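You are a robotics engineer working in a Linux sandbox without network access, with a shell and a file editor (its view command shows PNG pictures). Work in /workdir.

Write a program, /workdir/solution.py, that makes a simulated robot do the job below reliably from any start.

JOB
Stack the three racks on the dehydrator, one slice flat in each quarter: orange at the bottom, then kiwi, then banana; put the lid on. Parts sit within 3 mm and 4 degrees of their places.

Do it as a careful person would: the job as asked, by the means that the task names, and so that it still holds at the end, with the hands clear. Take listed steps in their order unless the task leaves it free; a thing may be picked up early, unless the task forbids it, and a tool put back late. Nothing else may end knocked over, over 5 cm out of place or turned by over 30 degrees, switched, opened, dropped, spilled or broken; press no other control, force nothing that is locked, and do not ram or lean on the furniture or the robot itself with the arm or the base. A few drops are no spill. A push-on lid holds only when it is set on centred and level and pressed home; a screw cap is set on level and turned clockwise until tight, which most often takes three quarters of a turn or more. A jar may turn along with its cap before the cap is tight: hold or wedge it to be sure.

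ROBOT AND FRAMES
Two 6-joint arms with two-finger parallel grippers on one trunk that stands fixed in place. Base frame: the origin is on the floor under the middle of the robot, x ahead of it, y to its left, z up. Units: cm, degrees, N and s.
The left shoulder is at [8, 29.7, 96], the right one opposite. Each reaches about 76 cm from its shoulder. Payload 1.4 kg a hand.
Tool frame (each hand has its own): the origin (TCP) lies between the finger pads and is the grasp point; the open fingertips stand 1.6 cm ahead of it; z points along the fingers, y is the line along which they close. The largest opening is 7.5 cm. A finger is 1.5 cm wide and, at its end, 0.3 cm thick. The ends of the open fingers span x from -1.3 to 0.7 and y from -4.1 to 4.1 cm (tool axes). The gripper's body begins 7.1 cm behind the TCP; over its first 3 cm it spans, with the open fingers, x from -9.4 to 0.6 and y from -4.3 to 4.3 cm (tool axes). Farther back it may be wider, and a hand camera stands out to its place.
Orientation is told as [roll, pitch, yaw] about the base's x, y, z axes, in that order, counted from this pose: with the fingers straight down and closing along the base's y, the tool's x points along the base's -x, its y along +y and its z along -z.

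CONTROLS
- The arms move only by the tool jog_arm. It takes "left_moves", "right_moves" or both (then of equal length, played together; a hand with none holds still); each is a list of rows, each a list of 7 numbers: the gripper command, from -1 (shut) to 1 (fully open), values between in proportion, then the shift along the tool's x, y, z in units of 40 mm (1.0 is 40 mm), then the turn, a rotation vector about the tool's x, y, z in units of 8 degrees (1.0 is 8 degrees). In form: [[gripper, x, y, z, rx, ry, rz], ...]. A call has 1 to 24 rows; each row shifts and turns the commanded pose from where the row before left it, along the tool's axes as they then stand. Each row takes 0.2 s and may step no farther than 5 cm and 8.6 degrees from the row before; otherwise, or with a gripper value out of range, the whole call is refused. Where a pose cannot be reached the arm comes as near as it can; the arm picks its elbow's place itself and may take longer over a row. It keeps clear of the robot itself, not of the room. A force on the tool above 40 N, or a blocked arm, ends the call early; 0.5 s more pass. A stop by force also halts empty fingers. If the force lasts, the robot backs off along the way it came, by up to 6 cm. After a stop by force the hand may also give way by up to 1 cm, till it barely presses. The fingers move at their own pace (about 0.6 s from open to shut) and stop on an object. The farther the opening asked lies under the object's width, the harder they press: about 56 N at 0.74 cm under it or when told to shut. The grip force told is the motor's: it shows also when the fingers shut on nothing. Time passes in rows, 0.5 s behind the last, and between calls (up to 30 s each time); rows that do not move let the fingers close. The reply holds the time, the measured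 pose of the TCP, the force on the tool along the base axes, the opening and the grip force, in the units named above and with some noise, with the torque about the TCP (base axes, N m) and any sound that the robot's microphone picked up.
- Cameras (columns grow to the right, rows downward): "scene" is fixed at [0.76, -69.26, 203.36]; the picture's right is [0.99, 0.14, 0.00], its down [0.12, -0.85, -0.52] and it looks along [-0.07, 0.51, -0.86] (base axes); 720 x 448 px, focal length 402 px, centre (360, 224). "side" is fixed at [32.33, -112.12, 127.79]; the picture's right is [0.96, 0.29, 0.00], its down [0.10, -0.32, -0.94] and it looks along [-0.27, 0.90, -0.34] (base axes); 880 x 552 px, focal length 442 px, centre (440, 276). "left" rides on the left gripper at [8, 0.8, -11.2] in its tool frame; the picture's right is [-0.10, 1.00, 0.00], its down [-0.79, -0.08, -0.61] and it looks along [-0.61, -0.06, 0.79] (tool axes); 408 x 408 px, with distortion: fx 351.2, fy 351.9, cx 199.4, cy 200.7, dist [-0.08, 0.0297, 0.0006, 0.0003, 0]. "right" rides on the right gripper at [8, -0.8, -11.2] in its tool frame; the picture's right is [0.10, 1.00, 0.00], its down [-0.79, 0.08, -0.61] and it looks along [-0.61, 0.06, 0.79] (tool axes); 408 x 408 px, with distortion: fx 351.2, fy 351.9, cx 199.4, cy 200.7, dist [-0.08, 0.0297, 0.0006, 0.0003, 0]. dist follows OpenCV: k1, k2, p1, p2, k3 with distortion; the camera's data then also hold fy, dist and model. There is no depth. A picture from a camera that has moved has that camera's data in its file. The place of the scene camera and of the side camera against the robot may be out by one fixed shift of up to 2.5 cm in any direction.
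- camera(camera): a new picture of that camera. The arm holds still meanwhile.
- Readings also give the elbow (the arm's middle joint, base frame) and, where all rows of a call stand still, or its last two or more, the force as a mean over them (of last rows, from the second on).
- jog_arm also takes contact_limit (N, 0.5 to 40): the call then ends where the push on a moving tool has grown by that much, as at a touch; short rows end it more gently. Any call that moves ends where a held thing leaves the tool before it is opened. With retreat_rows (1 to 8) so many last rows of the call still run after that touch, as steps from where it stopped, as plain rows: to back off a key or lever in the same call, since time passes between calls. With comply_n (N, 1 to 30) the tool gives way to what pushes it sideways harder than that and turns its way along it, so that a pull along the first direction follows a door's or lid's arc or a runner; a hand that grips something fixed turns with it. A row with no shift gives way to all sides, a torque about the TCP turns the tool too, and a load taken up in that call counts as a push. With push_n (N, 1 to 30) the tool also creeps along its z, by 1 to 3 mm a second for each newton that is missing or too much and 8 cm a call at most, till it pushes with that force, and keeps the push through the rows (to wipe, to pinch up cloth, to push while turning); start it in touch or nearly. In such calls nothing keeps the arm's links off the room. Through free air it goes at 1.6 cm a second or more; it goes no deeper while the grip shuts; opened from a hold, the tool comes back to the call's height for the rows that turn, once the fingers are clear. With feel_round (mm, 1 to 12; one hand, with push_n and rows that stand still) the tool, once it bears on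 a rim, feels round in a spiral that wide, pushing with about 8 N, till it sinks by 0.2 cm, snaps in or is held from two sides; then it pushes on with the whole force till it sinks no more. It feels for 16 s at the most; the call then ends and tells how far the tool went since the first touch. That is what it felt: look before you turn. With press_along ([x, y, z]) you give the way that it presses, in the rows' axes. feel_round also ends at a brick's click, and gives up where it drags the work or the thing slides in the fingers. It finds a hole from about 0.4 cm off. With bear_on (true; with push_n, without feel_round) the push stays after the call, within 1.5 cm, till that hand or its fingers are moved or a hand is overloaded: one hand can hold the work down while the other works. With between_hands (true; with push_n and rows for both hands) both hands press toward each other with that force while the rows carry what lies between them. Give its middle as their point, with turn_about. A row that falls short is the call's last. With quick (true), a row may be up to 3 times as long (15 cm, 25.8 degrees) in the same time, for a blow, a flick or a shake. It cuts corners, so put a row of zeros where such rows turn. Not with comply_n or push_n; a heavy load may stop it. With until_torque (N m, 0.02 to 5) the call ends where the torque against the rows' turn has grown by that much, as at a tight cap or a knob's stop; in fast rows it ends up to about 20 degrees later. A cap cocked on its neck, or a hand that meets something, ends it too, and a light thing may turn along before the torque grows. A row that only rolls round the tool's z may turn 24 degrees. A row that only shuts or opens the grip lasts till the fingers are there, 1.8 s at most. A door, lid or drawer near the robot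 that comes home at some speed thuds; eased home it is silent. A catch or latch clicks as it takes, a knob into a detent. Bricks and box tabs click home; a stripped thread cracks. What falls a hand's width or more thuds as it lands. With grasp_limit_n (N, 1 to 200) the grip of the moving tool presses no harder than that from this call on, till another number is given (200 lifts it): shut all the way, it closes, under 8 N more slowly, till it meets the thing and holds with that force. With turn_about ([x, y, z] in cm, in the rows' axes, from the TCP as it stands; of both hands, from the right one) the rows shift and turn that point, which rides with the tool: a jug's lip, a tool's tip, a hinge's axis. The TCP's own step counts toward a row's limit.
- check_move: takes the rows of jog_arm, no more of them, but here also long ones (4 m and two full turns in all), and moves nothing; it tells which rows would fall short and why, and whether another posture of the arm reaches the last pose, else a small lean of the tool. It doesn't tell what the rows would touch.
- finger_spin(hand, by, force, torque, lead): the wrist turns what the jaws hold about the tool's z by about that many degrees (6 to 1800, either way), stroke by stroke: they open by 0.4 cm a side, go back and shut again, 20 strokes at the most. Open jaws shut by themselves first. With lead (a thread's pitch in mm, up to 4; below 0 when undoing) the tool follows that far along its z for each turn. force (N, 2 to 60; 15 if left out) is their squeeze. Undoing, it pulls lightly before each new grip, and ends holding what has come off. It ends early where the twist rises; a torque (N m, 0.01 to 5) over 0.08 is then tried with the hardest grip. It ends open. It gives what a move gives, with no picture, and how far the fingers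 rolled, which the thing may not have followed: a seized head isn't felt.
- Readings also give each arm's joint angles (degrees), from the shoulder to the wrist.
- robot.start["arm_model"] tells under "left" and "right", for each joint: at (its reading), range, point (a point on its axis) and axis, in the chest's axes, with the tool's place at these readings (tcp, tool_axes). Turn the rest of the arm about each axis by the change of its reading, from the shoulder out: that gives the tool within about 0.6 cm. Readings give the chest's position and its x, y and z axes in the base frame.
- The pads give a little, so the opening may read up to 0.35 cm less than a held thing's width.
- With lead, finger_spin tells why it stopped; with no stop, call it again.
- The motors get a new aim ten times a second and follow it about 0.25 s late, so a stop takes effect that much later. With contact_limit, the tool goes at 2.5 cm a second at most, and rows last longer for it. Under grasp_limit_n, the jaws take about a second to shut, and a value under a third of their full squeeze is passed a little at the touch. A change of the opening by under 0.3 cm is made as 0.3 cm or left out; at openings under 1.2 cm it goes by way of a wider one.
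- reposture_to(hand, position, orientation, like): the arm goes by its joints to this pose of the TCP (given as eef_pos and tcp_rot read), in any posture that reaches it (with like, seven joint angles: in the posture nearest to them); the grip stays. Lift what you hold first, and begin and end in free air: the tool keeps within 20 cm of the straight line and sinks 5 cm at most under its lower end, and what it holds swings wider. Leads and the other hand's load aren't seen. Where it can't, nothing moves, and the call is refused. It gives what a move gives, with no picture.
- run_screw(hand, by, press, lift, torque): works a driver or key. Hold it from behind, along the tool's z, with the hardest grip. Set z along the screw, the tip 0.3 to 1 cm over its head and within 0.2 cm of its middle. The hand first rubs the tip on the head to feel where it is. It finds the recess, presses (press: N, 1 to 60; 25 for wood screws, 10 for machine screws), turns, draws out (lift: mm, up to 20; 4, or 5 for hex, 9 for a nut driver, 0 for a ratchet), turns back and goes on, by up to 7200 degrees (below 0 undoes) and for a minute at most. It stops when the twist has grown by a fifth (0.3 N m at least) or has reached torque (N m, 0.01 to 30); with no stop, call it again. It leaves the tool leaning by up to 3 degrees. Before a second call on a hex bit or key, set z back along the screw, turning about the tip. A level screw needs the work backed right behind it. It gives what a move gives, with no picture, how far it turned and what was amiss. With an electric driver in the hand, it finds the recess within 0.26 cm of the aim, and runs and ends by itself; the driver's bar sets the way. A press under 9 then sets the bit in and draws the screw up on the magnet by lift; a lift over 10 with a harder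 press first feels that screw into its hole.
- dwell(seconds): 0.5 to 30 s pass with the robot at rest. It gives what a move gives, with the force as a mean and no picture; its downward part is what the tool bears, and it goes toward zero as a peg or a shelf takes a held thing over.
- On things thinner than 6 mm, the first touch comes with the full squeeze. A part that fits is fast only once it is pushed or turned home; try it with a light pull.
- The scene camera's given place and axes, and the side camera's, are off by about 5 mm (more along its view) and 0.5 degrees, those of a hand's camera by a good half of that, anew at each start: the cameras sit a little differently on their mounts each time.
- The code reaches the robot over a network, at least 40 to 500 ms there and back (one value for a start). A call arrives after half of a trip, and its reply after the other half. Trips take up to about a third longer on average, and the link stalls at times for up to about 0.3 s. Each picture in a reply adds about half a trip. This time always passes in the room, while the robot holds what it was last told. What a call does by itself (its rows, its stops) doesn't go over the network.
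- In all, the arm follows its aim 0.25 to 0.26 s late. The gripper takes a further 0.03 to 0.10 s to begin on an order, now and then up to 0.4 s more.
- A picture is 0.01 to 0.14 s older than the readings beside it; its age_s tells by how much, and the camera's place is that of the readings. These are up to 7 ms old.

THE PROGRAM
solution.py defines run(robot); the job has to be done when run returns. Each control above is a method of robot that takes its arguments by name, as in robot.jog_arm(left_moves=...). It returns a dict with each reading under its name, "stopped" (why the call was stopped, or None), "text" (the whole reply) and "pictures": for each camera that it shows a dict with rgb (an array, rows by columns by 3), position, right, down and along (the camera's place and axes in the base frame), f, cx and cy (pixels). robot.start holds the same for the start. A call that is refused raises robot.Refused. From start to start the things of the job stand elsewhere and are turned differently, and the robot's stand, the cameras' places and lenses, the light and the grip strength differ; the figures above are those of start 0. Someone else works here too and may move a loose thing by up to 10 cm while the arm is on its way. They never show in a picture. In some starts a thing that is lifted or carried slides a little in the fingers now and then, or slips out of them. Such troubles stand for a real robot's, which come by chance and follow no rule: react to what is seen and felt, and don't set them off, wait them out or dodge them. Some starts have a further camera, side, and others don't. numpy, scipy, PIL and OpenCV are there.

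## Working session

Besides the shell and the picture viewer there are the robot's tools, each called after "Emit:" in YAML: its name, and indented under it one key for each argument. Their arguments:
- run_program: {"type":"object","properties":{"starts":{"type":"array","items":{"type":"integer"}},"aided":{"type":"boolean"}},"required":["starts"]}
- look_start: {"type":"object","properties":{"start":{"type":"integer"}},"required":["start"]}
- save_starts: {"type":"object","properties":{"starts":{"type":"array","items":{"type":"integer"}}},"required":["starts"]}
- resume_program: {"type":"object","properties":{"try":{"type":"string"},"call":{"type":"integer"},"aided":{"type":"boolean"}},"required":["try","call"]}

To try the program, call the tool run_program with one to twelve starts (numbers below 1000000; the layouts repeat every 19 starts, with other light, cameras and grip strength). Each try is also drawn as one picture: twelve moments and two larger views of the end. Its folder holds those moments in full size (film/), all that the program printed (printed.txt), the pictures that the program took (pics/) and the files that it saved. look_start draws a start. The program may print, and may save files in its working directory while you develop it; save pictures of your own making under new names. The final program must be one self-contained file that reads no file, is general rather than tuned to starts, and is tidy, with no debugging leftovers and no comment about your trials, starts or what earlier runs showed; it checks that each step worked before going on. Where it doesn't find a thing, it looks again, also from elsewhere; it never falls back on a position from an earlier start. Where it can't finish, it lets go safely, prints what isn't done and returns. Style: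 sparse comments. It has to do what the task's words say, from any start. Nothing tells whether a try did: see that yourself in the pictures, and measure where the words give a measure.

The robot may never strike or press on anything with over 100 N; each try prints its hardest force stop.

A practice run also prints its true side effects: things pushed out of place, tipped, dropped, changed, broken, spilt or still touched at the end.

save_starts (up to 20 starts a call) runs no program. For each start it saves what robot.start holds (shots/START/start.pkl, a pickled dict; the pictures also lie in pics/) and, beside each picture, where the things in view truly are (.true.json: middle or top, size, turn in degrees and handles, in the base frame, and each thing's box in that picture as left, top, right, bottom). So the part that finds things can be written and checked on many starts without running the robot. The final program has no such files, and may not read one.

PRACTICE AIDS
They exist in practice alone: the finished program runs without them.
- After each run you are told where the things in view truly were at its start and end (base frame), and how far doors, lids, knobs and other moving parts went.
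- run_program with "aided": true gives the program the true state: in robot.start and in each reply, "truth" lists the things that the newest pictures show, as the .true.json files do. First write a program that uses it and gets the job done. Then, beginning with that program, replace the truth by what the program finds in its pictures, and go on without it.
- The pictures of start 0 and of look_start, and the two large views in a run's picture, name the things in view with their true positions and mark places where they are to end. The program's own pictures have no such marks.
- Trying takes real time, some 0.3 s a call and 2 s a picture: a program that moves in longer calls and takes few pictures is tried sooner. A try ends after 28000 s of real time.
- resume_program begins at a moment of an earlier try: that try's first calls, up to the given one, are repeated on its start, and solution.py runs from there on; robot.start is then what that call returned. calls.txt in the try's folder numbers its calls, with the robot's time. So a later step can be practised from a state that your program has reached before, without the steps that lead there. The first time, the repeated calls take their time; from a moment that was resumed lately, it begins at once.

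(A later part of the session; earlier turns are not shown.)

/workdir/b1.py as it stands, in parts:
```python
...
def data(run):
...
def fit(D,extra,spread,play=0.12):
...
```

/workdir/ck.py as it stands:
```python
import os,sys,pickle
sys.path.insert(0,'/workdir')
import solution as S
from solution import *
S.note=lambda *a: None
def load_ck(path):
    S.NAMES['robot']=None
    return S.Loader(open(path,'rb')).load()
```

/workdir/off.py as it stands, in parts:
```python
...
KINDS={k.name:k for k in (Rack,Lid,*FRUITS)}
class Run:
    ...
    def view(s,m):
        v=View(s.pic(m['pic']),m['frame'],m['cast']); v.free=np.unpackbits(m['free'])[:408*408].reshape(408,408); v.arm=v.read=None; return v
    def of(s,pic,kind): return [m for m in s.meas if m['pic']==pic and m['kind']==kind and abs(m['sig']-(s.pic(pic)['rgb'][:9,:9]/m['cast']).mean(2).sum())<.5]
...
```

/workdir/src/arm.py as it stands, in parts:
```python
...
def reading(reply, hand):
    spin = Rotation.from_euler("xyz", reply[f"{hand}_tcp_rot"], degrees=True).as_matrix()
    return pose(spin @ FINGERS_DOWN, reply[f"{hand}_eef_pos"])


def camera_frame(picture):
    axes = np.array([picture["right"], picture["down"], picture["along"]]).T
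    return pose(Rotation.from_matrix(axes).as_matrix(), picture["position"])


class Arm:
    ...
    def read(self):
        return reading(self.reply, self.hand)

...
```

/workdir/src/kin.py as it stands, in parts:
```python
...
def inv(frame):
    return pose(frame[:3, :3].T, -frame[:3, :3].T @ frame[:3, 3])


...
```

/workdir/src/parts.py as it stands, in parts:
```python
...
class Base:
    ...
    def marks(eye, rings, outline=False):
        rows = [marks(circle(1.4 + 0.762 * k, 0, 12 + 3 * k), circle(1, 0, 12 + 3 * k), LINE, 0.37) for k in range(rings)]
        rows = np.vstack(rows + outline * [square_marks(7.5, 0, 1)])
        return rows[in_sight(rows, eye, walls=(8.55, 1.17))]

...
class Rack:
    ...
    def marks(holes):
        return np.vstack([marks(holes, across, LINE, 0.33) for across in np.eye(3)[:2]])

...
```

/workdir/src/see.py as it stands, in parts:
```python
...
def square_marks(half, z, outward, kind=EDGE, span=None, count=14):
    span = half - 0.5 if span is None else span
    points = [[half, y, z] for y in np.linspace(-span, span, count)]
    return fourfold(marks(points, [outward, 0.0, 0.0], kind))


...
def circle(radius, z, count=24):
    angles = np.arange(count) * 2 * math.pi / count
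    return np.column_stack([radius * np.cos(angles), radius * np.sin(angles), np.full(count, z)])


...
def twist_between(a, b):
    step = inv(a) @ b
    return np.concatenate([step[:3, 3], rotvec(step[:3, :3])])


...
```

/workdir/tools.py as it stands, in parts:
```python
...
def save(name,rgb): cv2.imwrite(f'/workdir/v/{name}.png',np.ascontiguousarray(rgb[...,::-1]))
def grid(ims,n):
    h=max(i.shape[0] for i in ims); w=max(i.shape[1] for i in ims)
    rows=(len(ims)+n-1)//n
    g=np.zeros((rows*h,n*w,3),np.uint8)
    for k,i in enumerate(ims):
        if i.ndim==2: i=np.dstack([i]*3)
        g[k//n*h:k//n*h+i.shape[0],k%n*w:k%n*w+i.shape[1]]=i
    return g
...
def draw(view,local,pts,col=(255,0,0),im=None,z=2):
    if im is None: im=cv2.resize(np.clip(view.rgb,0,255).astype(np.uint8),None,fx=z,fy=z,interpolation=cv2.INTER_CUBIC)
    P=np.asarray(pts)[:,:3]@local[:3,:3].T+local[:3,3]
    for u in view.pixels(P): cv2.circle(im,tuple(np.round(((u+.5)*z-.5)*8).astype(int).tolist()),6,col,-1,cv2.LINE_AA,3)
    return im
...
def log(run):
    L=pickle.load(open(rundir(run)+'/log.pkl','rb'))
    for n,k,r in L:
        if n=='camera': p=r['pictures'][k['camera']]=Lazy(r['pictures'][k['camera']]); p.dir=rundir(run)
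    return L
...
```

Emit:
run_program:
  starts: [0,3,4,6,7,10,12,14]
  aided: true

```text
start 0: the program ran to its end; ended at 783 s after 435 calls; force stops 0; side effects: none; picture: runs/024_start0/film.png
truly, at the start (base frame, cm): dehydrator base middle [49.5, 28.6, 78.2], turned 95.0 degrees; drying rack middle [44.2, 48.3, 76.0], turned -81.0 degrees; orange slice middle [55.4, 11.0, 75.0], turned 97.0 degrees; orange slice middle [56.3, 3.7, 75.0], turned 147.0 degrees; orange slice middle [57.2, -3.7, 75.0], turned -163.0 degrees; orange slice middle [69.5, -11.7, 74.5], turned -106.0 degrees; drying rack middle [65.8, 59.0, 76.0], turned -84.0 degrees; kiwi slice middle [48.4, 10.2, 75.0], turned 97.0 degrees; kiwi slice middle [49.3, 2.8, 75.0], turned 147.0 degrees; kiwi slice middle [50.2, -4.5, 75.0], turned -163.0 degrees; kiwi slice middle [51.2, -11.9, 75.0], turned -113.0 degrees; drying rack middle [40.6, 77.7, 76.0], turned -77.0 degrees; banana slice middle [40.7, 6.4, 75.1], turned 14.0 degrees; banana slice middle [41.4, 0.5, 75.1], turned 44.0 degrees; banana slice middle [44.3, -5.3, 75.1], turned -163.0 degrees; banana slice middle [45.2, -12.6, 75.1], turned -113.0 degrees
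truly, at the end (base frame, cm): dehydrator base middle [49.5, 28.6, 78.2], turned 95.0 degrees; drying rack middle [49.5, 28.6, 83.8], turned -175.0 degrees; orange slice middle [45.7, 23.9, 82.7], turned 26.0 degrees; orange slice middle [53.5, 33.2, 82.7], turned -134.0 degrees; orange slice middle [54.2, 24.7, 82.7], turned -174.0 degrees; orange slice middle [44.8, 32.5, 82.7], turned -36.0 degrees; drying rack middle [49.5, 28.7, 90.4], turned -85.0 degrees; kiwi slice middle [44.9, 32.6, 86.0], turned 151.0 degrees; kiwi slice middle [54.3, 24.7, 86.0], turned 136.0 degrees; kiwi slice middle [45.6, 23.9, 86.0], turned -134.0 degrees; kiwi slice middle [53.6, 33.3, 86.0], turned -34.0 degrees; drying rack middle [49.6, 28.6, 87.1], turned -175.0 degrees; banana slice middle [45.5, 23.8, 89.4], turned -6.0 degrees; banana slice middle [54.3, 24.5, 89.4], turned 28.0 degrees; banana slice middle [44.9, 32.7, 89.4], turned -115.0 degrees; banana slice middle [53.5, 33.4, 89.4], turned -56.0 degrees

start 3: the program ran to its end; ended at 700 s after 482 calls; force stops 0; side effects: none; picture: runs/024_start3/film.png
truly, at the start (base frame, cm): dehydrator base middle [55.7, 9.7, 78.2], turned 179.0 degrees; drying rack middle [48.6, 34.1, 76.0], turned -99.0 degrees; orange slice middle [56.1, -8.2, 75.0], turned 90.0 degrees; orange slice middle [56.1, -15.6, 75.0], turned 140.0 degrees; orange slice middle [56.1, -23.0, 75.0], turned -170.0 degrees; orange slice middle [56.1, -30.4, 75.0], turned -120.0 degrees; drying rack middle [72.0, 34.9, 76.0], turned 167.0 degrees; kiwi slice middle [49.1, -8.2, 75.0], turned 90.0 degrees; kiwi slice middle [49.1, -15.6, 75.0], turned 140.0 degrees; kiwi slice middle [49.1, -23.0, 75.0], turned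 -170.0 degrees; kiwi slice middle [49.1, -30.4, 75.0], turned -120.0 degrees; drying rack middle [53.5, 60.7, 76.0], turned 144.0 degrees; banana slice middle [43.1, -8.2, 75.1], turned 90.0 degrees; banana slice middle [43.1, -15.6, 75.1], turned 140.0 degrees; banana slice middle [43.1, -23.0, 75.1], turned -170.0 degrees; banana slice middle [41.0, -31.9, 75.1], turned 151.0 degrees
truly, at the end (base frame, cm): dehydrator base middle [55.7, 9.7, 78.2], turned 179.0 degrees; drying rack middle [48.6, 34.1, 76.0], turned -99.0 degrees; orange slice middle [60.0, 14.0, 82.7], turned 42.0 degrees; orange slice middle [56.1, -15.6, 75.0], turned 140.0 degrees; orange slice middle [51.2, 5.3, 82.7], turned -168.0 degrees; orange slice middle [56.1, -30.4, 75.0], turned -120.0 degrees; drying rack middle [72.0, 34.9, 76.0], turned 167.0 degrees; kiwi slice middle [49.1, -8.2, 75.0], turned 90.0 degrees; kiwi slice middle [49.1, -15.6, 75.0], turned 140.0 degrees; kiwi slice middle [49.1, -23.0, 75.0], turned -170.0 degrees; kiwi slice middle [49.1, -30.4, 75.0], turned -120.0 degrees; drying rack middle [55.8, 9.6, 83.8], turned 89.0 degrees; banana slice middle [43.1, -8.2, 75.1], turned 90.0 degrees; banana slice middle [43.1, -15.6, 75.1], turned 140.0 degrees; banana slice middle [43.1, -23.0, 75.1], turned -170.0 degrees; banana slice middle [41.0, -31.9, 75.1], turned 151.0 degrees
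gave up too many tries failed

start 4: the program ran to its end; ended at 780 s after 439 calls; force stops 0; side effects: none; picture: runs/024_start4/film.png
truly, at the start (base frame, cm): dehydrator base middle [49.3, 18.4, 78.2], turned -115.0 degrees; drying rack middle [57.2, 41.3, 76.0], turned -120.0 degrees; orange slice middle [43.7, 2.5, 75.0], turned 58.0 degrees; orange slice middle [39.8, -3.8, 75.0], turned 108.0 degrees; orange slice middle [35.9, -10.1, 75.0], turned 158.0 degrees; orange slice middle [32.0, -16.4, 75.0], turned -152.0 degrees; drying rack middle [77.0, 28.9, 76.0], turned 140.0 degrees; kiwi slice middle [37.7, 6.2, 75.0], turned 58.0 degrees; kiwi slice middle [33.8, -0.1, 75.0], turned 108.0 degrees; kiwi slice middle [29.9, -6.4, 75.0], turned 158.0 degrees; kiwi slice middle [26.1, -12.7, 75.0], turned -152.0 degrees; drying rack middle [75.2, 57.7, 76.0], turned -53.0 degrees; banana slice middle [30.7, 9.6, 75.1], turned -147.0 degrees; banana slice middle [28.7, 3.1, 75.1], turned 108.0 degrees; banana slice middle [24.8, -3.2, 75.1], turned 158.0 degrees; banana slice middle [21.0, -9.5, 75.1], turned -152.0 degrees
truly, at the end (base frame, cm): dehydrator base middle [49.3, 18.4, 78.2], turned -115.0 degrees; drying rack middle [49.4, 18.4, 83.8], turned -115.0 degrees; orange slice middle [47.3, 24.2, 82.7], turned 158.0 degrees; orange slice middle [51.5, 12.6, 82.7], turned 148.0 degrees; orange slice middle [55.3, 20.4, 82.7], turned -41.0 degrees; drying rack middle [67.4, 30.1, 76.0], turned 134.0 degrees; kiwi slice middle [47.4, 24.3, 86.0], turned 118.0 degrees; kiwi slice middle [51.4, 12.5, 86.0], turned 93.0 degrees; kiwi slice middle [43.6, 16.3, 86.0], turned -127.0 degrees; kiwi slice middle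 [55.2, 20.4, 86.0], turned -79.0 degrees; drying rack middle [49.5, 18.4, 87.1], turned -116.0 degrees; banana slice middle [30.7, 9.6, 75.1], turned -147.0 degrees; banana slice middle [28.7, 3.1, 75.1], turned 108.0 degrees; banana slice middle [24.8, -3.2, 75.1], turned 158.0 degrees; banana slice middle [21.0, -9.5, 75.1], turned -152.0 degrees; dehydrator lid middle [55.9, -28.3, 75.9], turned 133.0 degrees
gave up too many tries failed

start 6: the program ran to its end; ended at 2517 s after 1274 calls; force stops 0; side effects: none; picture: runs/024_start6/film.png
truly, at the start (base frame, cm): dehydrator base middle [53.6, 19.1, 78.2], turned -82.0 degrees; drying rack middle [47.8, 40.6, 76.0], turned -86.0 degrees; orange slice middle [57.2, 1.4, 75.0], turned 92.0 degrees; orange slice middle [57.5, -6.0, 75.0], turned 142.0 degrees; orange slice middle [57.7, -13.3, 75.0], turned -168.0 degrees; orange slice middle [58.0, -20.7, 75.0], turned -118.0 degrees; drying rack middle [72.1, 43.9, 76.0], turned 17.0 degrees; kiwi slice middle [50.2, 1.2, 75.0], turned 92.0 degrees; kiwi slice middle [50.5, -6.2, 75.0], turned 142.0 degrees; kiwi slice middle [50.7, -13.6, 75.0], turned -168.0 degrees; kiwi slice middle [51.0, -21.0, 75.0], turned -118.0 degrees; drying rack middle [46.9, 62.8, 76.0], turned -101.0 degrees; banana slice middle [44.2, 1.0, 75.1], turned 92.0 degrees; banana slice middle [44.5, -6.4, 75.1], turned 142.0 degrees; banana slice middle [44.7, -13.8, 75.1], turned -168.0 degrees; banana slice middle [45.0, -21.2, 75.1], turned -118.0 degrees
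truly, at the end (base frame, cm): dehydrator base middle [53.6, 19.1, 78.2], turned -82.0 degrees; drying rack middle [53.7, 19.0, 87.1], turned -172.0 degrees; orange slice middle [57.5, 24.0, 82.7], turned 160.0 degrees; orange slice middle [58.5, 15.4, 82.7], turned 138.0 degrees; orange slice middle [49.9, 14.1, 82.7], turned -142.0 degrees; orange slice middle [48.8, 22.8, 82.7], turned -95.0 degrees; drying rack middle [72.1, 43.9, 76.0], turned 17.0 degrees; kiwi slice middle [48.8, 22.7, 86.0], turned 150.0 degrees; kiwi slice middle [50.0, 14.2, 86.0], turned 175.0 degrees; kiwi slice middle [58.6, 15.4, 86.0], turned -147.0 degrees; kiwi slice middle [46.8, 1.4, 75.8], turned -42.0 degrees; drying rack middle [53.7, 19.1, 83.8], turned -172.0 degrees; banana slice middle [43.8, 0.8, 75.1], turned 93.0 degrees; banana slice middle [44.5, -6.4, 75.1], turned 142.0 degrees; banana slice middle [44.7, -13.8, 75.1], turned -168.0 degrees; banana slice middle [45.0, -21.2, 75.1], turned -118.0 degrees
gave up too many tries failed
~~~~^^^^^
  File "solution.py", line 1178, in park
    self.travel(arm, self.room().route(arm, goal))
                     ~~~~~~~~~~~~~~~~~^^^^^^^^^^^
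  File "solution.py", line 1109, in route
    raise Trouble(f"the {arm.hand} arm has no free way")
<run_path>.Trouble: the left arm has no free way

start 7: the program ran to its end; ended at 809 s after 517 calls; force stops 0; side effects: none; picture: runs/024_start7/film.png
truly, at the start (base frame, cm): dehydrator base middle [55.0, 19.4, 78.2], turned -98.0 degrees; drying rack middle [53.1, 42.4, 76.0], turned -23.0 degrees; orange slice middle [56.0, 3.1, 75.0], turned 79.0 degrees; orange slice middle [54.5, -4.1, 75.0], turned 129.0 degrees; orange slice middle [53.1, -11.4, 75.0], turned 179.0 degrees; orange slice middle [60.8, -21.7, 74.5], turned -1.0 degrees; drying rack middle [76.8, 43.2, 76.0], turned -98.0 degrees; kiwi slice middle [49.1, 4.5, 75.0], turned 79.0 degrees; kiwi slice middle [47.7, -2.8, 75.0], turned 129.0 degrees; kiwi slice middle [46.2, -10.0, 75.0], turned 179.0 degrees; kiwi slice middle [44.8, -17.3, 75.0], turned -131.0 degrees; drying rack middle [59.4, 64.4, 76.0], turned -97.0 degrees; banana slice middle [43.0, 7.5, 75.1], turned 60.0 degrees; banana slice middle [41.6, 0.6, 75.1], turned -97.0 degrees; banana slice middle [40.4, -8.9, 75.1], turned 179.0 degrees; banana slice middle [38.9, -16.1, 75.1], turned -131.0 degrees
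truly, at the end (base frame, cm): dehydrator base middle [55.0, 19.4, 78.2], turned -98.0 degrees; drying rack middle [55.0, 19.5, 83.8], turned -98.0 degrees; orange slice middle [59.9, 23.2, 82.7], turned 96.0 degrees; orange slice middle [51.2, 24.4, 82.7], turned 176.0 degrees; orange slice middle [58.7, 14.7, 82.7], turned 165.0 degrees; orange slice middle [50.1, 15.8, 82.7], turned -1.0 degrees; drying rack middle [55.0, 19.5, 90.4], turned -98.0 degrees; kiwi slice middle [51.3, 24.4, 86.0], turned 125.0 degrees; kiwi slice middle [50.1, 15.8, 86.0], turned 151.0 degrees; kiwi slice middle [60.0, 23.2, 86.0], turned -139.0 degrees; kiwi slice middle [58.8, 14.5, 86.0], turned -124.0 degrees; drying rack middle [55.0, 19.6, 87.1], turned -98.0 degrees; banana slice middle [58.9, 14.4, 89.4], turned 2.0 degrees; banana slice middle [51.5, 24.4, 89.4], turned -63.0 degrees; banana slice middle [50.0, 15.7, 89.4], turned -145.0 degrees; banana slice middle [60.1, 23.1, 89.4], turned -88.0 degrees

start 10: the program ran to its end; ended at 1329 s after 724 calls; force stops 0; side effects: dry orange3 broken; dry kiwi4 broken; picture: runs/024_start10/film.png
truly, at the start (base frame, cm): dehydrator base middle [55.4, 7.8, 78.2], turned -81.0 degrees; drying rack middle [49.2, 34.2, 76.0], turned -96.0 degrees; orange slice middle [55.2, -9.3, 75.0], turned 87.0 degrees; orange slice middle [54.8, -16.6, 75.0], turned 137.0 degrees; orange slice middle [54.4, -24.0, 75.0], turned -173.0 degrees; orange slice middle [54.0, -31.4, 75.0], turned -123.0 degrees; drying rack middle [72.2, 32.1, 76.0], turned -88.0 degrees; kiwi slice middle [48.3, -8.9, 75.0], turned 87.0 degrees; kiwi slice middle [47.8, -16.2, 75.0], turned 137.0 degrees; kiwi slice middle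 [47.4, -23.6, 75.0], turned -173.0 degrees; kiwi slice middle [47.0, -31.0, 75.0], turned -123.0 degrees; drying rack middle [52.2, 58.2, 76.0], turned -134.0 degrees; banana slice middle [42.3, -8.5, 75.1], turned 87.0 degrees; banana slice middle [39.6, -17.8, 75.1], turned 58.0 degrees; banana slice middle [41.4, -23.3, 75.1], turned -173.0 degrees; banana slice middle [40.5, -28.5, 75.1], turned -97.0 degrees
truly, at the end (base frame, cm): dehydrator base middle [55.3, 7.9, 78.2], turned -82.0 degrees; drying rack middle [55.4, 6.7, 87.5], turned -173.0 degrees; orange slice middle [59.1, 13.1, 82.7], turned 134.0 degrees; orange slice middle [50.4, 11.7, 82.7], turned 170.0 degrees; orange slice middle [60.1, 4.4, 82.7], turned -129.0 degrees; orange slice middle [51.9, 3.1, 82.7], turned -79.0 degrees; drying rack middle [72.2, 32.1, 76.0], turned -88.0 degrees; kiwi slice middle [59.3, 12.1, 86.2], turned 112.0 degrees; kiwi slice middle [57.7, -7.8, 75.0], turned 116.0 degrees; kiwi slice middle [50.5, 10.4, 86.3], turned -39.0 degrees; kiwi slice middle [59.6, 3.3, 86.6], turned 5.0 degrees; drying rack middle [55.3, 8.0, 83.8], turned -172.0 degrees; banana slice middle [42.6, -8.4, 75.1], turned 86.0 degrees; banana slice middle [39.9, -17.6, 75.1], turned 57.0 degrees; banana slice middle [41.6, -23.2, 75.1], turned -174.0 degrees; banana slice middle [40.6, -28.3, 75.1], turned -98.0 degrees
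gave up too many tries failed

start 12: the program ran to its end; ended at 794 s after 511 calls; force stops 0; side effects: dry orange3 broken; picture: runs/024_start12/film.png
truly, at the start (base frame, cm): dehydrator base middle [56.8, 2.7, 78.2], turned -93.0 degrees; drying rack middle [55.1, 24.4, 76.0], turned -89.0 degrees; orange slice middle [57.9, -15.3, 75.0], turned 89.0 degrees; orange slice middle [57.8, -22.7, 75.0], turned 139.0 degrees; orange slice middle [57.6, -30.1, 75.0], turned -171.0 degrees; orange slice middle [57.5, -37.5, 75.0], turned -121.0 degrees; drying rack middle [77.0, 26.1, 76.0], turned -97.0 degrees; kiwi slice middle [50.9, -15.1, 75.0], turned 89.0 degrees; kiwi slice middle [50.8, -22.5, 75.0], turned 139.0 degrees; kiwi slice middle [50.6, -29.9, 75.0], turned -171.0 degrees; kiwi slice middle [50.5, -37.3, 75.0], turned -121.0 degrees; drying rack middle [56.1, 48.6, 76.0], turned 91.0 degrees; banana slice middle [42.7, -17.5, 75.1], turned -107.0 degrees; banana slice middle [42.6, -23.7, 75.1], turned 151.0 degrees; banana slice middle [44.6, -29.8, 75.1], turned -171.0 degrees; banana slice middle [44.5, -37.2, 75.1], turned -121.0 degrees
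truly, at the end (base frame, cm): dehydrator base middle [56.4, 2.6, 78.2], turned -93.0 degrees; drying rack middle [56.3, 2.6, 83.8], turned -93.0 degrees; orange slice middle [57.9, -15.3, 75.0], turned 89.0 degrees; orange slice middle [60.6, -1.5, 82.7], turned 168.0 degrees; orange slice middle [52.0, -1.6, 82.7], turned -172.0 degrees; orange slice middle [57.5, -37.5, 75.0], turned -121.0 degrees; drying rack middle [77.0, 26.1, 76.0], turned -97.0 degrees; kiwi slice middle [50.9, -15.1, 75.0], turned 89.0 degrees; kiwi slice middle [50.8, -22.5, 75.0], turned 139.0 degrees; kiwi slice middle [50.6, -29.9, 75.0], turned -171.0 degrees; kiwi slice middle [50.5, -37.3, 75.0], turned -121.0 degrees; drying rack middle [56.1, 48.6, 76.0], turned 91.0 degrees; banana slice middle [42.7, -17.5, 75.1], turned -107.0 degrees; banana slice middle [42.6, -23.7, 75.1], turned 151.0 degrees; banana slice middle [44.6, -29.8, 75.1], turned -171.0 degrees; banana slice middle [44.5, -37.2, 75.1], turned -121.0 degrees
gave up too many tries failed

start 14: the program ran to its end; ended at 1135 s after 705 calls; force stops 0; side effects: none; picture: runs/024_start14/film.png
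truly, at the start (base frame, cm): dehydrator base middle [55.0, 11.9, 78.2], turned 1.0 degrees; drying rack middle [50.8, 35.0, 76.0], turned -98.0 degrees; orange slice middle [53.9, -13.0, 75.0], turned 131.0 degrees; orange slice middle [52.7, -20.3, 75.0], turned -179.0 degrees; orange slice middle [51.6, -27.6, 75.0], turned -129.0 degrees; drying rack middle [74.9, 34.9, 76.0], turned 81.0 degrees; kiwi slice middle [48.1, -4.6, 75.0], turned 81.0 degrees; kiwi slice middle [46.9, -11.9, 75.0], turned 131.0 degrees; kiwi slice middle [45.8, -19.2, 75.0], turned -179.0 degrees; kiwi slice middle [44.7, -26.6, 75.0], turned -129.0 degrees; drying rack middle [56.1, 54.7, 76.0], turned -99.0 degrees; banana slice middle [42.1, -3.7, 75.1], turned 81.0 degrees; banana slice middle [41.0, -11.0, 75.1], turned 131.0 degrees; banana slice middle [39.9, -18.3, 75.1], turned -179.0 degrees; banana slice middle [38.8, -25.7, 75.1], turned -129.0 degrees; dehydrator lid middle [74.0, -23.0, 75.9], turned 88.0 degrees
truly, at the end (base frame, cm): dehydrator base middle [55.0, 11.9, 78.2], turned 1.0 degrees; drying rack middle [55.1, 11.9, 87.1], turned -180.0 degrees; orange slice middle [59.3, 16.2, 82.7], turned 147.0 degrees; orange slice middle [59.4, 7.6, 82.7], turned 126.0 degrees; orange slice middle [50.7, 7.3, 82.7], turned 172.0 degrees; orange slice middle [50.6, 16.0, 82.7], turned -62.0 degrees; drying rack middle [55.0, 11.9, 90.4], turned 1.0 degrees; kiwi slice middle [50.8, 7.4, 86.0], turned 115.0 degrees; kiwi slice middle [50.7, 16.3, 86.0], turned -163.0 degrees; kiwi slice middle [59.5, 7.4, 86.0], turned -164.0 degrees; kiwi slice middle [59.5, 16.3, 86.0], turned -78.0 degrees; drying rack middle [55.1, 11.9, 83.8], turned -179.0 degrees;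 banana slice middle [50.6, 16.3, 89.4], turned 114.0 degrees; banana slice middle [50.8, 7.4, 89.4], turned 161.0 degrees; banana slice middle [59.4, 16.4, 89.4], turned -132.0 degrees; banana slice middle [59.5, 7.4, 89.4], turned -113.0 degrees
```

```bash
cd /workdir && cat > rep.py <<'EOF'
import sys,re,glob,itertools
run=int(sys.argv[1])
for d in sorted(glob.glob('runs/%03d_start*'%run),key=lambda d:int(d.split('start')[1])):
    if len(sys.argv)>2 and d.split('start')[1] not in sys.argv[2:]: continue
    L=open(d+'/notes.txt').read().split('\n'); out=[]
    for l in L:
        w=l.split()
        if len(w)<4: continue
        if w[3]=='MOVE': out.append(w[4][0]+w[5][0].upper()+w[8]+('' if w[-1]=='True' else 's'))
        elif w[3]=='PULL': out.append('PULL'+w[4][0])
        elif w[3]=='TROUBLE': out.append('{%s %s %s}'%(w[0][1:],w[2][:-1],' '.join(x for x in w[4:] if x not in('the','slice','its','can','be','to'))))
        elif w[3] in('DONE','GAVE','Traceback'): out.append('<%s>'%l)
        elif w[3] in('forget','unseen','moved','askew'): out.append('(%s %s %s)'%(w[3],w[4][0],w[2][:-1]))
    out=[k+('x%d'%n if n>1 else '') for k,n in((k,len(list(g))) for k,g in itertools.groupby(out))]
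    print(d[5:],' '.join(out)[:1100])
EOF
python rep.py 24; python fin.py 24 0 7 14 | cut -c1-300
```

```text
024_start0 rL12 oL28 oL32 oL28 oR44s (unseen o p38) oL24 rL28 kL24 kL28 kL24 kL32 PULLr rL28 bL24 bL20 bL28 bL12 bL24 PULLl lL56s lL20 <[434 779 p100] DONE>
024_start3 rL28 oR32 oL24 oL36x18 <[480 692 p88] GAVE UP too many tries failed>
024_start4 rL20 {67 p26 left arm was stopped on way} rL16 oL28x2 oL24 oL0 PULLr rL28 kL4 kL28 kL24 kL20 kL0 PULLr rL28 {315 p75 left arm has no free way} rL28 {332 p78 left arm has no free way} rL28 {347 p81 left arm has no free way} rL28 (moved r p84) {357 p84 rack lies elsewhere} rL36 {367 p86 left arm has no free way} rL32 {385 p89 left arm has no free way} rL32 {401 p92 left arm has no free way} rL32 {417 p95 left arm has no free way} rL32 {433 p98 left arm has no free way} <[437 773 p98] GAVE UP too many tries failed>
024_start6 rL20 oL36 (unseen o p29) oR40s oL36 oL32x3 oR28s oL32 oL24 (unseen o p54) (unseen a p57) oR32s oL32 rL20 kL28 kL24 (forget b p74) kL36 kR28s {380 p80 kiwi could not lifted} kR28s (unseen a p84) (forget b p89) kL32 (unseen k p123) {501 p126 kiwi is gone from place} (forget b p128) kL28 (unseen k p162) {586 p165 kiwi is gone from place} (forget b p167) kL32 (unseen k p201) {671 p204 kiwi is gone from place} (forget b p206) kL32 (unseen k p240) {757 p243 kiwi is gone from place} (forget b p245) kL28 (unseen k p279) {842 p282 kiwi is gone from place} (forget b p284) kL28 (unseen k p318) {927 p321 kiwi is gone from place} (forget b p323) kL32 (unseen k p357) {1012 p360 kiwi is gone from place} (forget b p362) kL32 (unseen k p396) {1097 p399 kiwi is gone from place} (forget b p401) kL28 (unseen k p435) {1182 p438 kiwi is gone from place} (forget b p440) kL32 (unseen k p474) {1267 p477 kiwi is gone from place}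 (forget b p479) {1274 p480 left arm has no free way}x5 <[1274 2517 p480] GAVE UP too many tries failed> <[1274 2517 p480] Traceback (most recent call last):>
024_start7 rL16 oL36 oL32x2 oR28s (unseen o p38) oL24 rL36 kL24 kL28 kL16 kL32 PULLr rL28 bL16 bL28 (unseen b p75) bL16 bL28x3 bL36 lR52s lL28 <[516 804 p104] DONE>
024_start10 PULLdx3 rL24 oR28 oL32 oR36 oL36 oL12 oL36x2 {241 p57 orange could not lifted} oL8 oL36x4 oR28 (forget b p77) rL28 kL36 {399 p83 left arm was stopped on way} kL36 kR32 kL28 kR36 kL16 kL36 kL40 {549 p103 kiwi could not lifted} {554 p103 left arm has no free way} {555 p103 left arm has no free way} kL36 (moved r p120) {593 p120 kiwi lies elsewhere} kL24 {601 p121 left arm was stopped on way} kL16 kL28 {638 p126 fingers missed kiwi} kL36 (moved r p127) kL36 {668 p130 left arm was stopped on way} kL36x2 {697 p135 kiwi lies elsewhere} kL36 (moved r p137) kL36 {722 p139 kiwi lies elsewhere} <[722 1319 p139] GAVE UP too many tries failed>
024_start12 PULLdx2 rL28 oR28 oL28 oR36 oL36x2 oL40 (unseen o p50) oR40s {256 p54 orange could not lifted} oL40 oL36 {307 p59 fingers missed orange} oL36 {320 p60 fingers missed orange} oL40 (unseen o p61) {341 p64 fingers missed orange} oL40 (unseen o p65) {357 p66 fingers missed orange} oR40 (unseen o p67) {381 p70 fingers missed orange} oL36 {397 p71 fingers missed orange} oL40 (unseen o p72) {409 p73 left arm was stopped on way} oL28 oR36 {445 p78 fingers missed orange} oL40 (unseen o p79) oL40x2 (unseen o p86) <[509 785 p89] GAVE UP too many tries failed>
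024_start14 rL24 oL36 oR36 oL24 oR44s oL36x3 oR16s oL32 (forget b p53) rL24 kL24 kL8 kL28x2 kL36 kR12s kL28 {415 p81 left arm was stopped} kL28 {446 p84 left arm was stopped} kL28 PULLr rL28 {506 p94 left arm was stopped on way} rL28 bL24 bL20x2 bL28 bL32 bL40 lR56s lL32 <[704 1129 p129] DONE>
0 R83.8(0,0,0d,t0) o1.9/1.9 o1.5/1.5 o0.9/0.9 o0.9/0.9 | R87.1(-0,-1,0d,t0) k0.5/1.5 k0.9/1.0 k0.5/0.9 k0.5/1.3 | R90.4(1,-0,0d,t0) b1.6/0.6 b2.3/1.3 b1.5/1.9 b0.5/0.6
7 R83.8(-1,-0,0d,t0) o0.5/0.9 o0.9/0.9 o1.5/2.5 o0.5/1.4 | R87.1(-2,-0,0d,t0) k1.5/0.6 k0.9/1.4 k1.4/0.9 k1.7/0.9 | R90.4(-1,-0,0d,t0) b2.3/1.8 b2.3/2.3 b0.9/0.6 b2.0/1.6
14 R83.8(1,-0,0d,t0) o1.6/0.6 o1.7/1.4 o2.1/2.1 | R87.1(1,-0,-1d,t0) k1.4/1.1 k0.3/1.8 k1.2/2.0 k0.3/2.0 | R90.4(0,0,0d,t0) b1.1/1.1 b1.1/1.1 b1.1/1.1 b2.0/2.0 | L93.6(0,0,0d,t0)
```

```bash
cd /workdir && grep -v " ck$" runs/024_start3/notes.txt | sed -n '/MOVE orange left .* lean 36/,$p' | head -44 | cut -c1-170; grep laid runs/024_start3/notes.txt | tail -12 | cut -c1-120
```

```text
[118 214 p34] MOVE orange left 5.31 lean 36 [55.1  -8.87 76.33] to [59.43  4.54 84.03] True
[120 219 p35] seen orange [ 0.   0.   0.5 -0.1 -0.2 -0. ] err[-5. -5.  8.] t0
[128 229 p35] at grasp [ 0.1  0.1 -0.4 -0.   0.1 -0. ] lag [-0.1 -0.5 -0.7 -0.1 -0.   0.3] F [-0.9, 1.7, -0.3]
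[130 232 p35] grip 5.97 5.38 1.30
[133 237 p36] load none err[-7. -5.  3.] t0
[133 237 p36] rack 1.00 194 [ 0.5  0.1  1.4 -0.2 -0.1 -0.1]
[137 242 p36] at put [ 0.6 -0.8  1.4 -0.3  0.1 -0. ] F [-1.0, 0.9, -0.3] T[60.1, 5.0, 83.6] 78 t1
[140 244 p37] laid [ 1.17 -3.24  0.  ] true (array([-4.52, -4.38]), 0, 0.4)
[140 244 p37] MOVE orange left 4.61 lean 36 [59.53  4.2  84.  ] to [59.41  4.53 84.  ] True
[142 247 p38] seen orange [ 1.  -0.1  1.2 -0.2 -0.2 -0. ] err[-6. -7.  8.] t0
[145 252 p38] at grasp [-0.5  0.3 -0.5 -0.3  0.2 -0.3] lag [ 0.8  0.2  1.2 -0.1  0.1 -0.2] F [-1.8, 1.7, -0.6]
[147 254 p38] grip 5.87 5.31 1.40
[150 258 p39] load 1.00 36 [-0.4 -0.1  0.3  0.   0.1  0. ] err[-6. -6.  9.] t0
[150 258 p39] rack 0.99 181 [ 0.3 -0.9  1.2 -0.2 -0.2 -0.1]
[160 269 p39] at put [-0.8  0.3  0.8 -0.1 -0.2  0.2] F [1.2, -0.8, -0.1] T[59.8, 5.0, 82.8] 80 t1
[163 272 p40] laid [ 0.3  -0.16  0.  ] true (array([-4.53, -4.08]), 0, 0.4)
[163 272 p40] MOVE orange left 3.78 lean 36 [59.41  4.52 84.02] to [59.7  13.29 84.02] True
[165 276 p41] seen orange [ 1.4  1.7  0.9 -0.2 -0.2 -0.1] err[-5. -5.  9.] t0
[170 282 p41] at grasp [ 0.3  0.4 -0.3  0.2 -0.2 -0.1] lag [ 3.1 -1.4  2.  -0.1  0.6 -0. ] F [-3.0, 1.1, -0.5]
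[172 285 p41] grip 5.91 5.28 3.60
[175 290 p42] load 0.74 26 [-3.9  0.   1.6 -0.1 -1.5 -0. ] err[-8. -6.  9.] t0
[175 290 p42] rack 1.00 244 [ 1.2  1.8 -0.8  0.2 -0.3  0.3]
[184 300 p42] at put [ 2.2 -0.4  0.5 -0.1  0.5  0.2] F [1.9, -1.4, 2.2] T[60.6, 14.1, 82.7] 49 t0
[187 303 p43] laid [4.01 2.54 0.25] true (array([ 4.58, -4.72]), 0, 0.4)
[187 303 p43] MOVE orange left 3.32 lean 36 [60.07 13.48 84.12] to [59.34  4.45 84.1 ] True
[189 306 p44] seen orange [-0.8 -1.2  0.1  0.1  0.1 -0. ] err[-6. -8.  8.] t0
[197 316 p44] at grasp [ 0.5 -0.4  0.8 -0.1  0.   0.1] lag [ 0.  -0.2 -1.7  0.5  0.3  0.5] F [-1.4, 0.7, -1.0]
[199 319 p44] grip 5.87 5.31 1.60
[202 324 p45] load none err[-8. -4.  6.] t0
[202 324 p45] rack 0.99 182 [ 0.8  0.5  0.4 -0.2 -0.1 -0.1]
[207 330 p45] at put [-0.3  0.1  0.2  0.1  0.1 -0. ] F [1.1, 0.6, -0.3] T[60.3, 4.9, 83.0] 60 t0
[210 333 p46] laid [ 4.18 -1.95  0.  ] true (array([-4.62, -4.58]), 0, 0.4)
[210 333 p46] MOVE orange left 4.37 lean 36 [59.83  4.16 84.04] to [59.41  4.36 84.04] True
[212 335 p47] seen orange [ 1.4  1.   1.2 -0.2 -0.  -0. ] err[-5. -7.  9.] t0
[215 340 p47] at grasp [ 0.   0.3  0.7 -0.   0.3 -0. ] lag [ 2.1 -1.3  1.1 -0.   0.2  0. ] F [-2.4, 0.3, 0.0]
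[217 343 p47] grip 5.91 5.35 1.90
[220 346 p48] load 1.00 39 [-1.2 -0.  -0.2 -0.1  0.2 -0. ] err[-5. -8.  9.] t1
[220 346 p48] rack 0.99 187 [ 1.   0.7  1.2 -0.2 -0.2  0. ]
[224 351 p48] at put [ 0.6 -0.5  0.9 -0.1  0.2 -0. ] F [-0.1, -0.4, 0.5] T[60.0, 5.2, 83.0] 58 t0
[227 354 p49] laid [ 0.49 -1.01  0.  ] true (array([-4.33, -4.28]), 0, 0.4)
[227 354 p49] MOVE orange left 3.75 lean 36 [59.48  4.2  84.02] to [59.77 13.05 84.02] True
[229 358 p50] seen orange [ 0.7  0.8  1.  -0.2 -0.1 -0. ] err[-5. -8.  8.] t0
[232 362 p50] at grasp [-0.5  0.2 -0.2 -0.1 -0.2 -0.1] lag [ 3.2 -0.2  1.9 -0.   0.5 -0.3] F [-2.7, 1.0, -0.4]
[234 365 p50] grip 5.94 5.35 1.90
[260 401 p55] laid [ 3.78 -0.02  0.  ] true (array([-4.42, -4.48]), 0, 0.4)
[281 427 p58] laid [ 0.7  -0.08  0.  ] true (array([-4.33, -4.28]), 0, 0.4)
[301 454 p61] laid [0.72 2.29 0.25] true (array([ 4.58, -4.42]), 0, 0.4)
[320 481 p64] laid [ 2.97 -1.38  0.  ] true (array([-4.52, -4.48]), 0, 0.4)
[339 505 p67] laid [ 0.35 -0.74  0.  ] true (array([-4.43, -4.28]), 0, 0.4)
[357 530 p70] laid [1.86 1.08 0.25] true (array([ 4.48, -4.52]), 0, 0.4)
[377 558 p73] laid [ 3.68 -2.74  0.  ] true (array([-4.62, -4.58]), 0, 0.4)
[396 582 p76] laid [ 2.54 -0.45  0.  ] true (array([-4.42, -4.38]), 0, 0.4)
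[416 609 p79] laid [0.52 2.27 0.  ] true (array([ 4.58, -4.32]), 0, 0.4)
[435 636 p82] laid [ 1.2  -2.86  0.  ] true (array([-4.42, -4.38]), 0, 0.4)
[457 662 p85] laid [-0.38 -1.79  0.  ] true (array([-4.53, -4.18]), 0, 0.4)
[480 692 p88] laid [-1.33  1.19  0.25] true (array([ 4.47, -4.12]), 0, 0.4)
```

```bash
cd /workdir && cat > sh.py <<'EOF'
from off import *
import sys
run=(int(sys.argv[1]),int(sys.argv[2])); R=Run(run); ims=[]
for pic in map(int,sys.argv[3:]):
    im=cv2.resize(R.pic(pic)['rgb'],None,fx=1.25,fy=1.25,interpolation=cv2.INTER_CUBIC); info=[]
    for kind in KINDS.values():
        for m in R.of(pic,kind.name):
            v=R.view(m); F=m['fit'][0] if m['fit'] else m['guess']; L=inv(v.frame)@F; eye=inv(L)[:3,3]; col=(0,255,0) if m['fit'] else (255,0,0)
            pts=np.vstack([circle(1.3,2.65),square_marks(8.1,.6,1)[:,:3]]) if kind is Rack else kind.marks(eye) if kind is Lid else kind.marks(eye,kind.width)
            draw(v,L,pts,col,im,z=1.25); info.append(kind.name[0]+(':%.2f/%d'%m['fit'][1:3] if m['fit'] else ':-'))
    print(pic,*info); cv2.putText(im,str(pic),(5,20),0,.6,(255,0,0),2); ims.append(im[:380])
save('g',grid(ims,3))
EOF
python sh.py 24 3 36 37 38 39 40 42 2>&1 | tail | cut -c1-200
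```

```text
36 r:1.00/194 o:-
37 r:- o:1.00/48
38 r:1.00/153 o:1.00/48 o:1.00/33 b:-
39 r:0.99/181 o:1.00/36
40 r:- o:1.00/48
42 r:1.00/244 o:0.74/26
```

View /workdir/v/g.png

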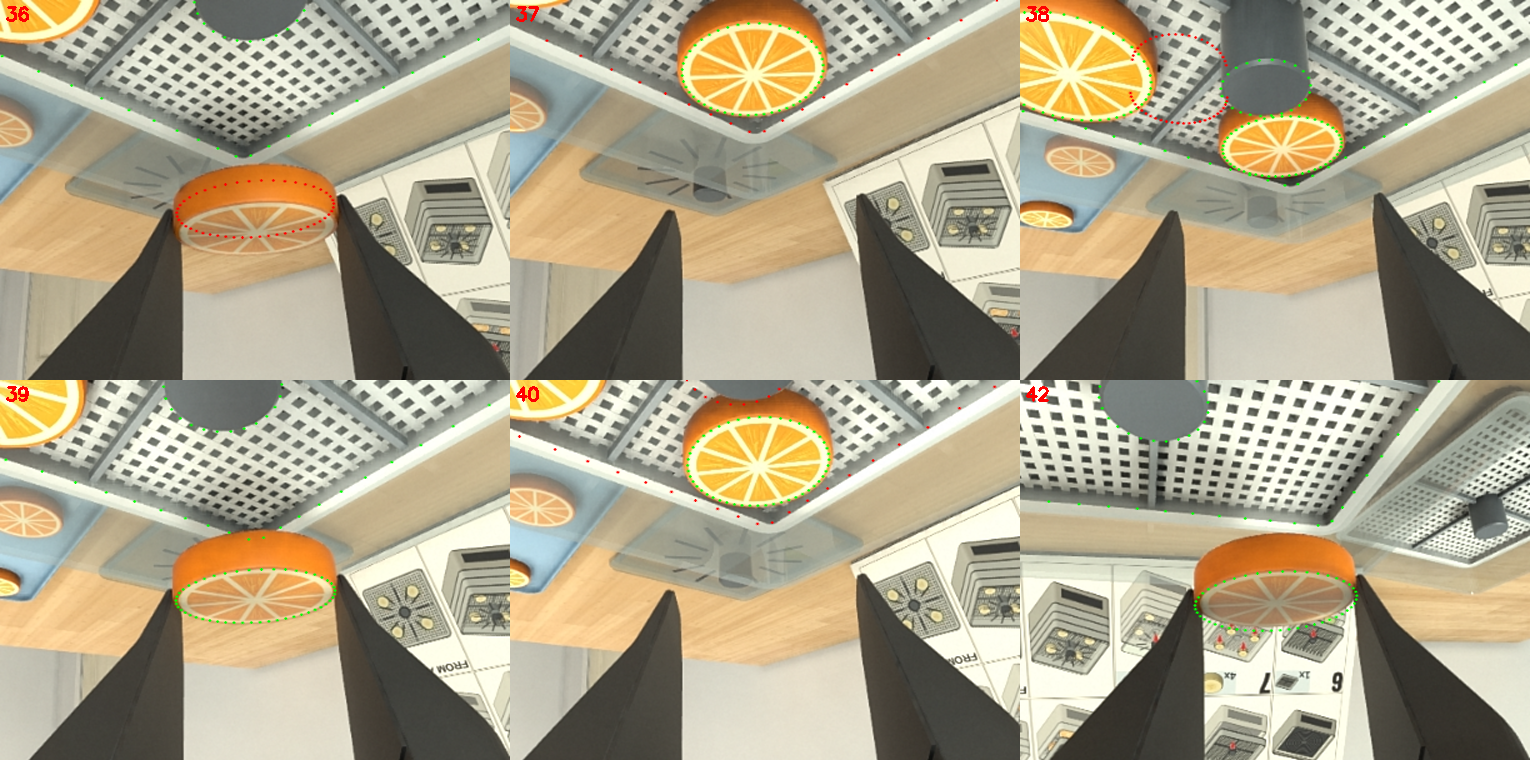

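```bash
cd /workdir && cat > c1.py <<'EOF'
from off import *
import sys
for s in (0,3,6,10,12,14):
    R=Run((24,s)); S=R.log[0][2]; out=[]
    for i,c in enumerate(R.calls):
        hand=R.log[c][1]['camera']; mount=inv(reading(S,hand))@camera_frame(S['pictures'][hand])
        last=[l for l in R.log[:c] if l[0]=='jog_arm' and hand+'_moves' in l[1]][-1][2]
        t=twist_between(reading(last,hand),camera_frame(R.pic(i))@inv(mount)); out.append(np.r_[t[:3]*10,np.degrees(t[3:])])
    out=np.array(out); print(s,np.percentile(abs(out),90,axis=0),abs(out).max(0))
    if s==3: print(out[35:41])
EOF
python c1.py 2>&1 | tail -20 | cut -c1-200
cat > b2.py <<'EOF'
from b1 import *
for s in (0,3,7,10,12,14):
    j,D=data((24,s)); print(s,len(D))
    for play in (0.03,0.06,0.12):
        x0,sd,R0,l0=fit(D,lambda d:np.zeros((6,0)),1,play)
        x,sd,R,l1=fit(D,lambda d:np.hstack([d['sway'][:,:6]*d['h'][1]*(d['arm']==a) for a in (0,1)]),np.radians(.1),play)
        print('  ',play,'%.0f %.0f'%(l0,l1),np.degrees(x[:6]),np.median(abs(R0[:,:3]),axis=0)*15,np.median(abs(R[:,:3]),axis=0)*15)
EOF
python b2.py 2>&1 | tail -40 | cut -c1-200
```

```text
0 [0.36 0.29 0.45 0.1  0.07 0.09] [0.53 0.47 0.72 0.14 0.16 0.12]
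3 [0.39 0.33 0.43 0.07 0.06 0.07] [0.74 0.89 0.67 0.11 0.1  0.1 ]
[[ 0.28  0.07  0.22 -0.05 -0.03  0.06]
 [ 0.23  0.23  0.12 -0.04 -0.02  0.04]
 [-0.11  0.34  0.18 -0.02 -0.03  0.05]
 [ 0.18  0.33  0.1  -0.01 -0.01  0.06]
 [ 0.08  0.14  0.17 -0.03 -0.    0.02]
 [ 0.37 -0.19  0.14 -0.05  0.01  0.06]]
6 [0.47 0.43 0.47 0.07 0.1  0.1 ] [1.05 0.83 0.96 0.11 0.18 0.17]
10 [0.4  0.51 0.27 0.09 0.09 0.06] [0.73 0.76 0.87 0.17 0.13 0.1 ]
12 [0.37 0.41 0.37 0.07 0.07 0.08] [1.43 0.57 0.91 0.12 0.23 0.1 ]
14 [0.47 0.26 0.31 0.09 0.08 0.07] [1.12 0.55 0.63 0.13 0.2  0.29]
0 62
   0.03 -2393 -2431 [-0.05 -0.04 -0.01 -0.01 -0.05 -0.  ] [0.44 0.35 0.41] [0.46 0.45 0.31]
   0.06 -2426 -2428 [-0.05 -0.03 -0.01 -0.01 -0.06 -0.01] [0.59 0.41 0.49] [0.61 0.44 0.4 ]
   0.12 -2288 -2277 [-0.05 -0.03 -0.01 -0.02 -0.06 -0.01] [0.75 0.46 0.61] [0.71 0.45 0.53]
3 57
   0.03 -2188 -2370 [-0.11 -0.06  0.01 -0.   -0.01 -0.03] [0.55 0.89 0.84] [0.42 0.51 0.36]
   0.06 -2324 -2384 [-0.11 -0.06  0.01 -0.01 -0.03 -0.04] [0.7  0.92 0.88] [0.46 0.58 0.41]
   0.12 -2239 -2247 [-0.09 -0.06  0.01 -0.01 -0.05 -0.05] [0.73 0.95 0.97] [0.53 0.61 0.5 ]
7 63
   0.03 -2466 -2478 [-0.02 -0.05 -0.01 -0.01 -0.   -0.01] [0.63 0.32 0.47] [0.6  0.24 0.21]
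   0.06 -2526 -2517 [-0.02 -0.05 -0.   -0.01 -0.02 -0.02] [0.75 0.36 0.53] [0.65 0.29 0.28]
   0.12 -2386 -2373 [-0.02 -0.04 -0.   -0.02 -0.03 -0.03] [0.86 0.53 0.58] [0.82 0.39 0.39]
10 84
   0.03 -2156 -2289 [-0.08 -0.07  0.   -0.01  0.02 -0.01] [0.55 0.85 0.83] [0.5  0.65 0.51]
   0.06 -2378 -2420 [-0.08 -0.07  0.01 -0.01 -0.02 -0.03] [0.69 0.98 1.  ] [0.66 0.83 0.6 ]
   0.12 -2390 -2394 [-0.08 -0.07  0.01 -0.02 -0.04 -0.05] [0.92 1.18 1.15] [0.85 0.88 0.72]
12 66
   0.03 -2297 -2346 [-0.04 -0.05 -0.01 -0.01 -0.03 -0.01] [0.83 0.72 0.77] [0.87 0.66 0.57]
   0.06 -2488 -2497 [-0.04 -0.04 -0.01 -0.02 -0.03 -0.02] [0.85 0.91 0.87] [0.86 0.67 0.69]
   0.12 -2471 -2464 [-0.04 -0.03 -0.02 -0.03 -0.03 -0.02] [0.99 0.95 0.95] [0.89 0.79 0.76]
14 77
   0.03 -3049 -3080 [-0.03 -0.05 -0.   -0.01  0.02  0.  ] [0.45 0.69 0.44] [0.29 0.57 0.31]
   0.06 -3112 -3108 [-0.03 -0.05  0.   -0.01 -0.01 -0.01] [0.49 0.69 0.51] [0.39 0.64 0.38]
   0.12 -2951 -2940 [-0.03 -0.05  0.   -0.01 -0.04 -0.03] [0.55 0.71 0.6 ] [0.41 0.71 0.42]
```

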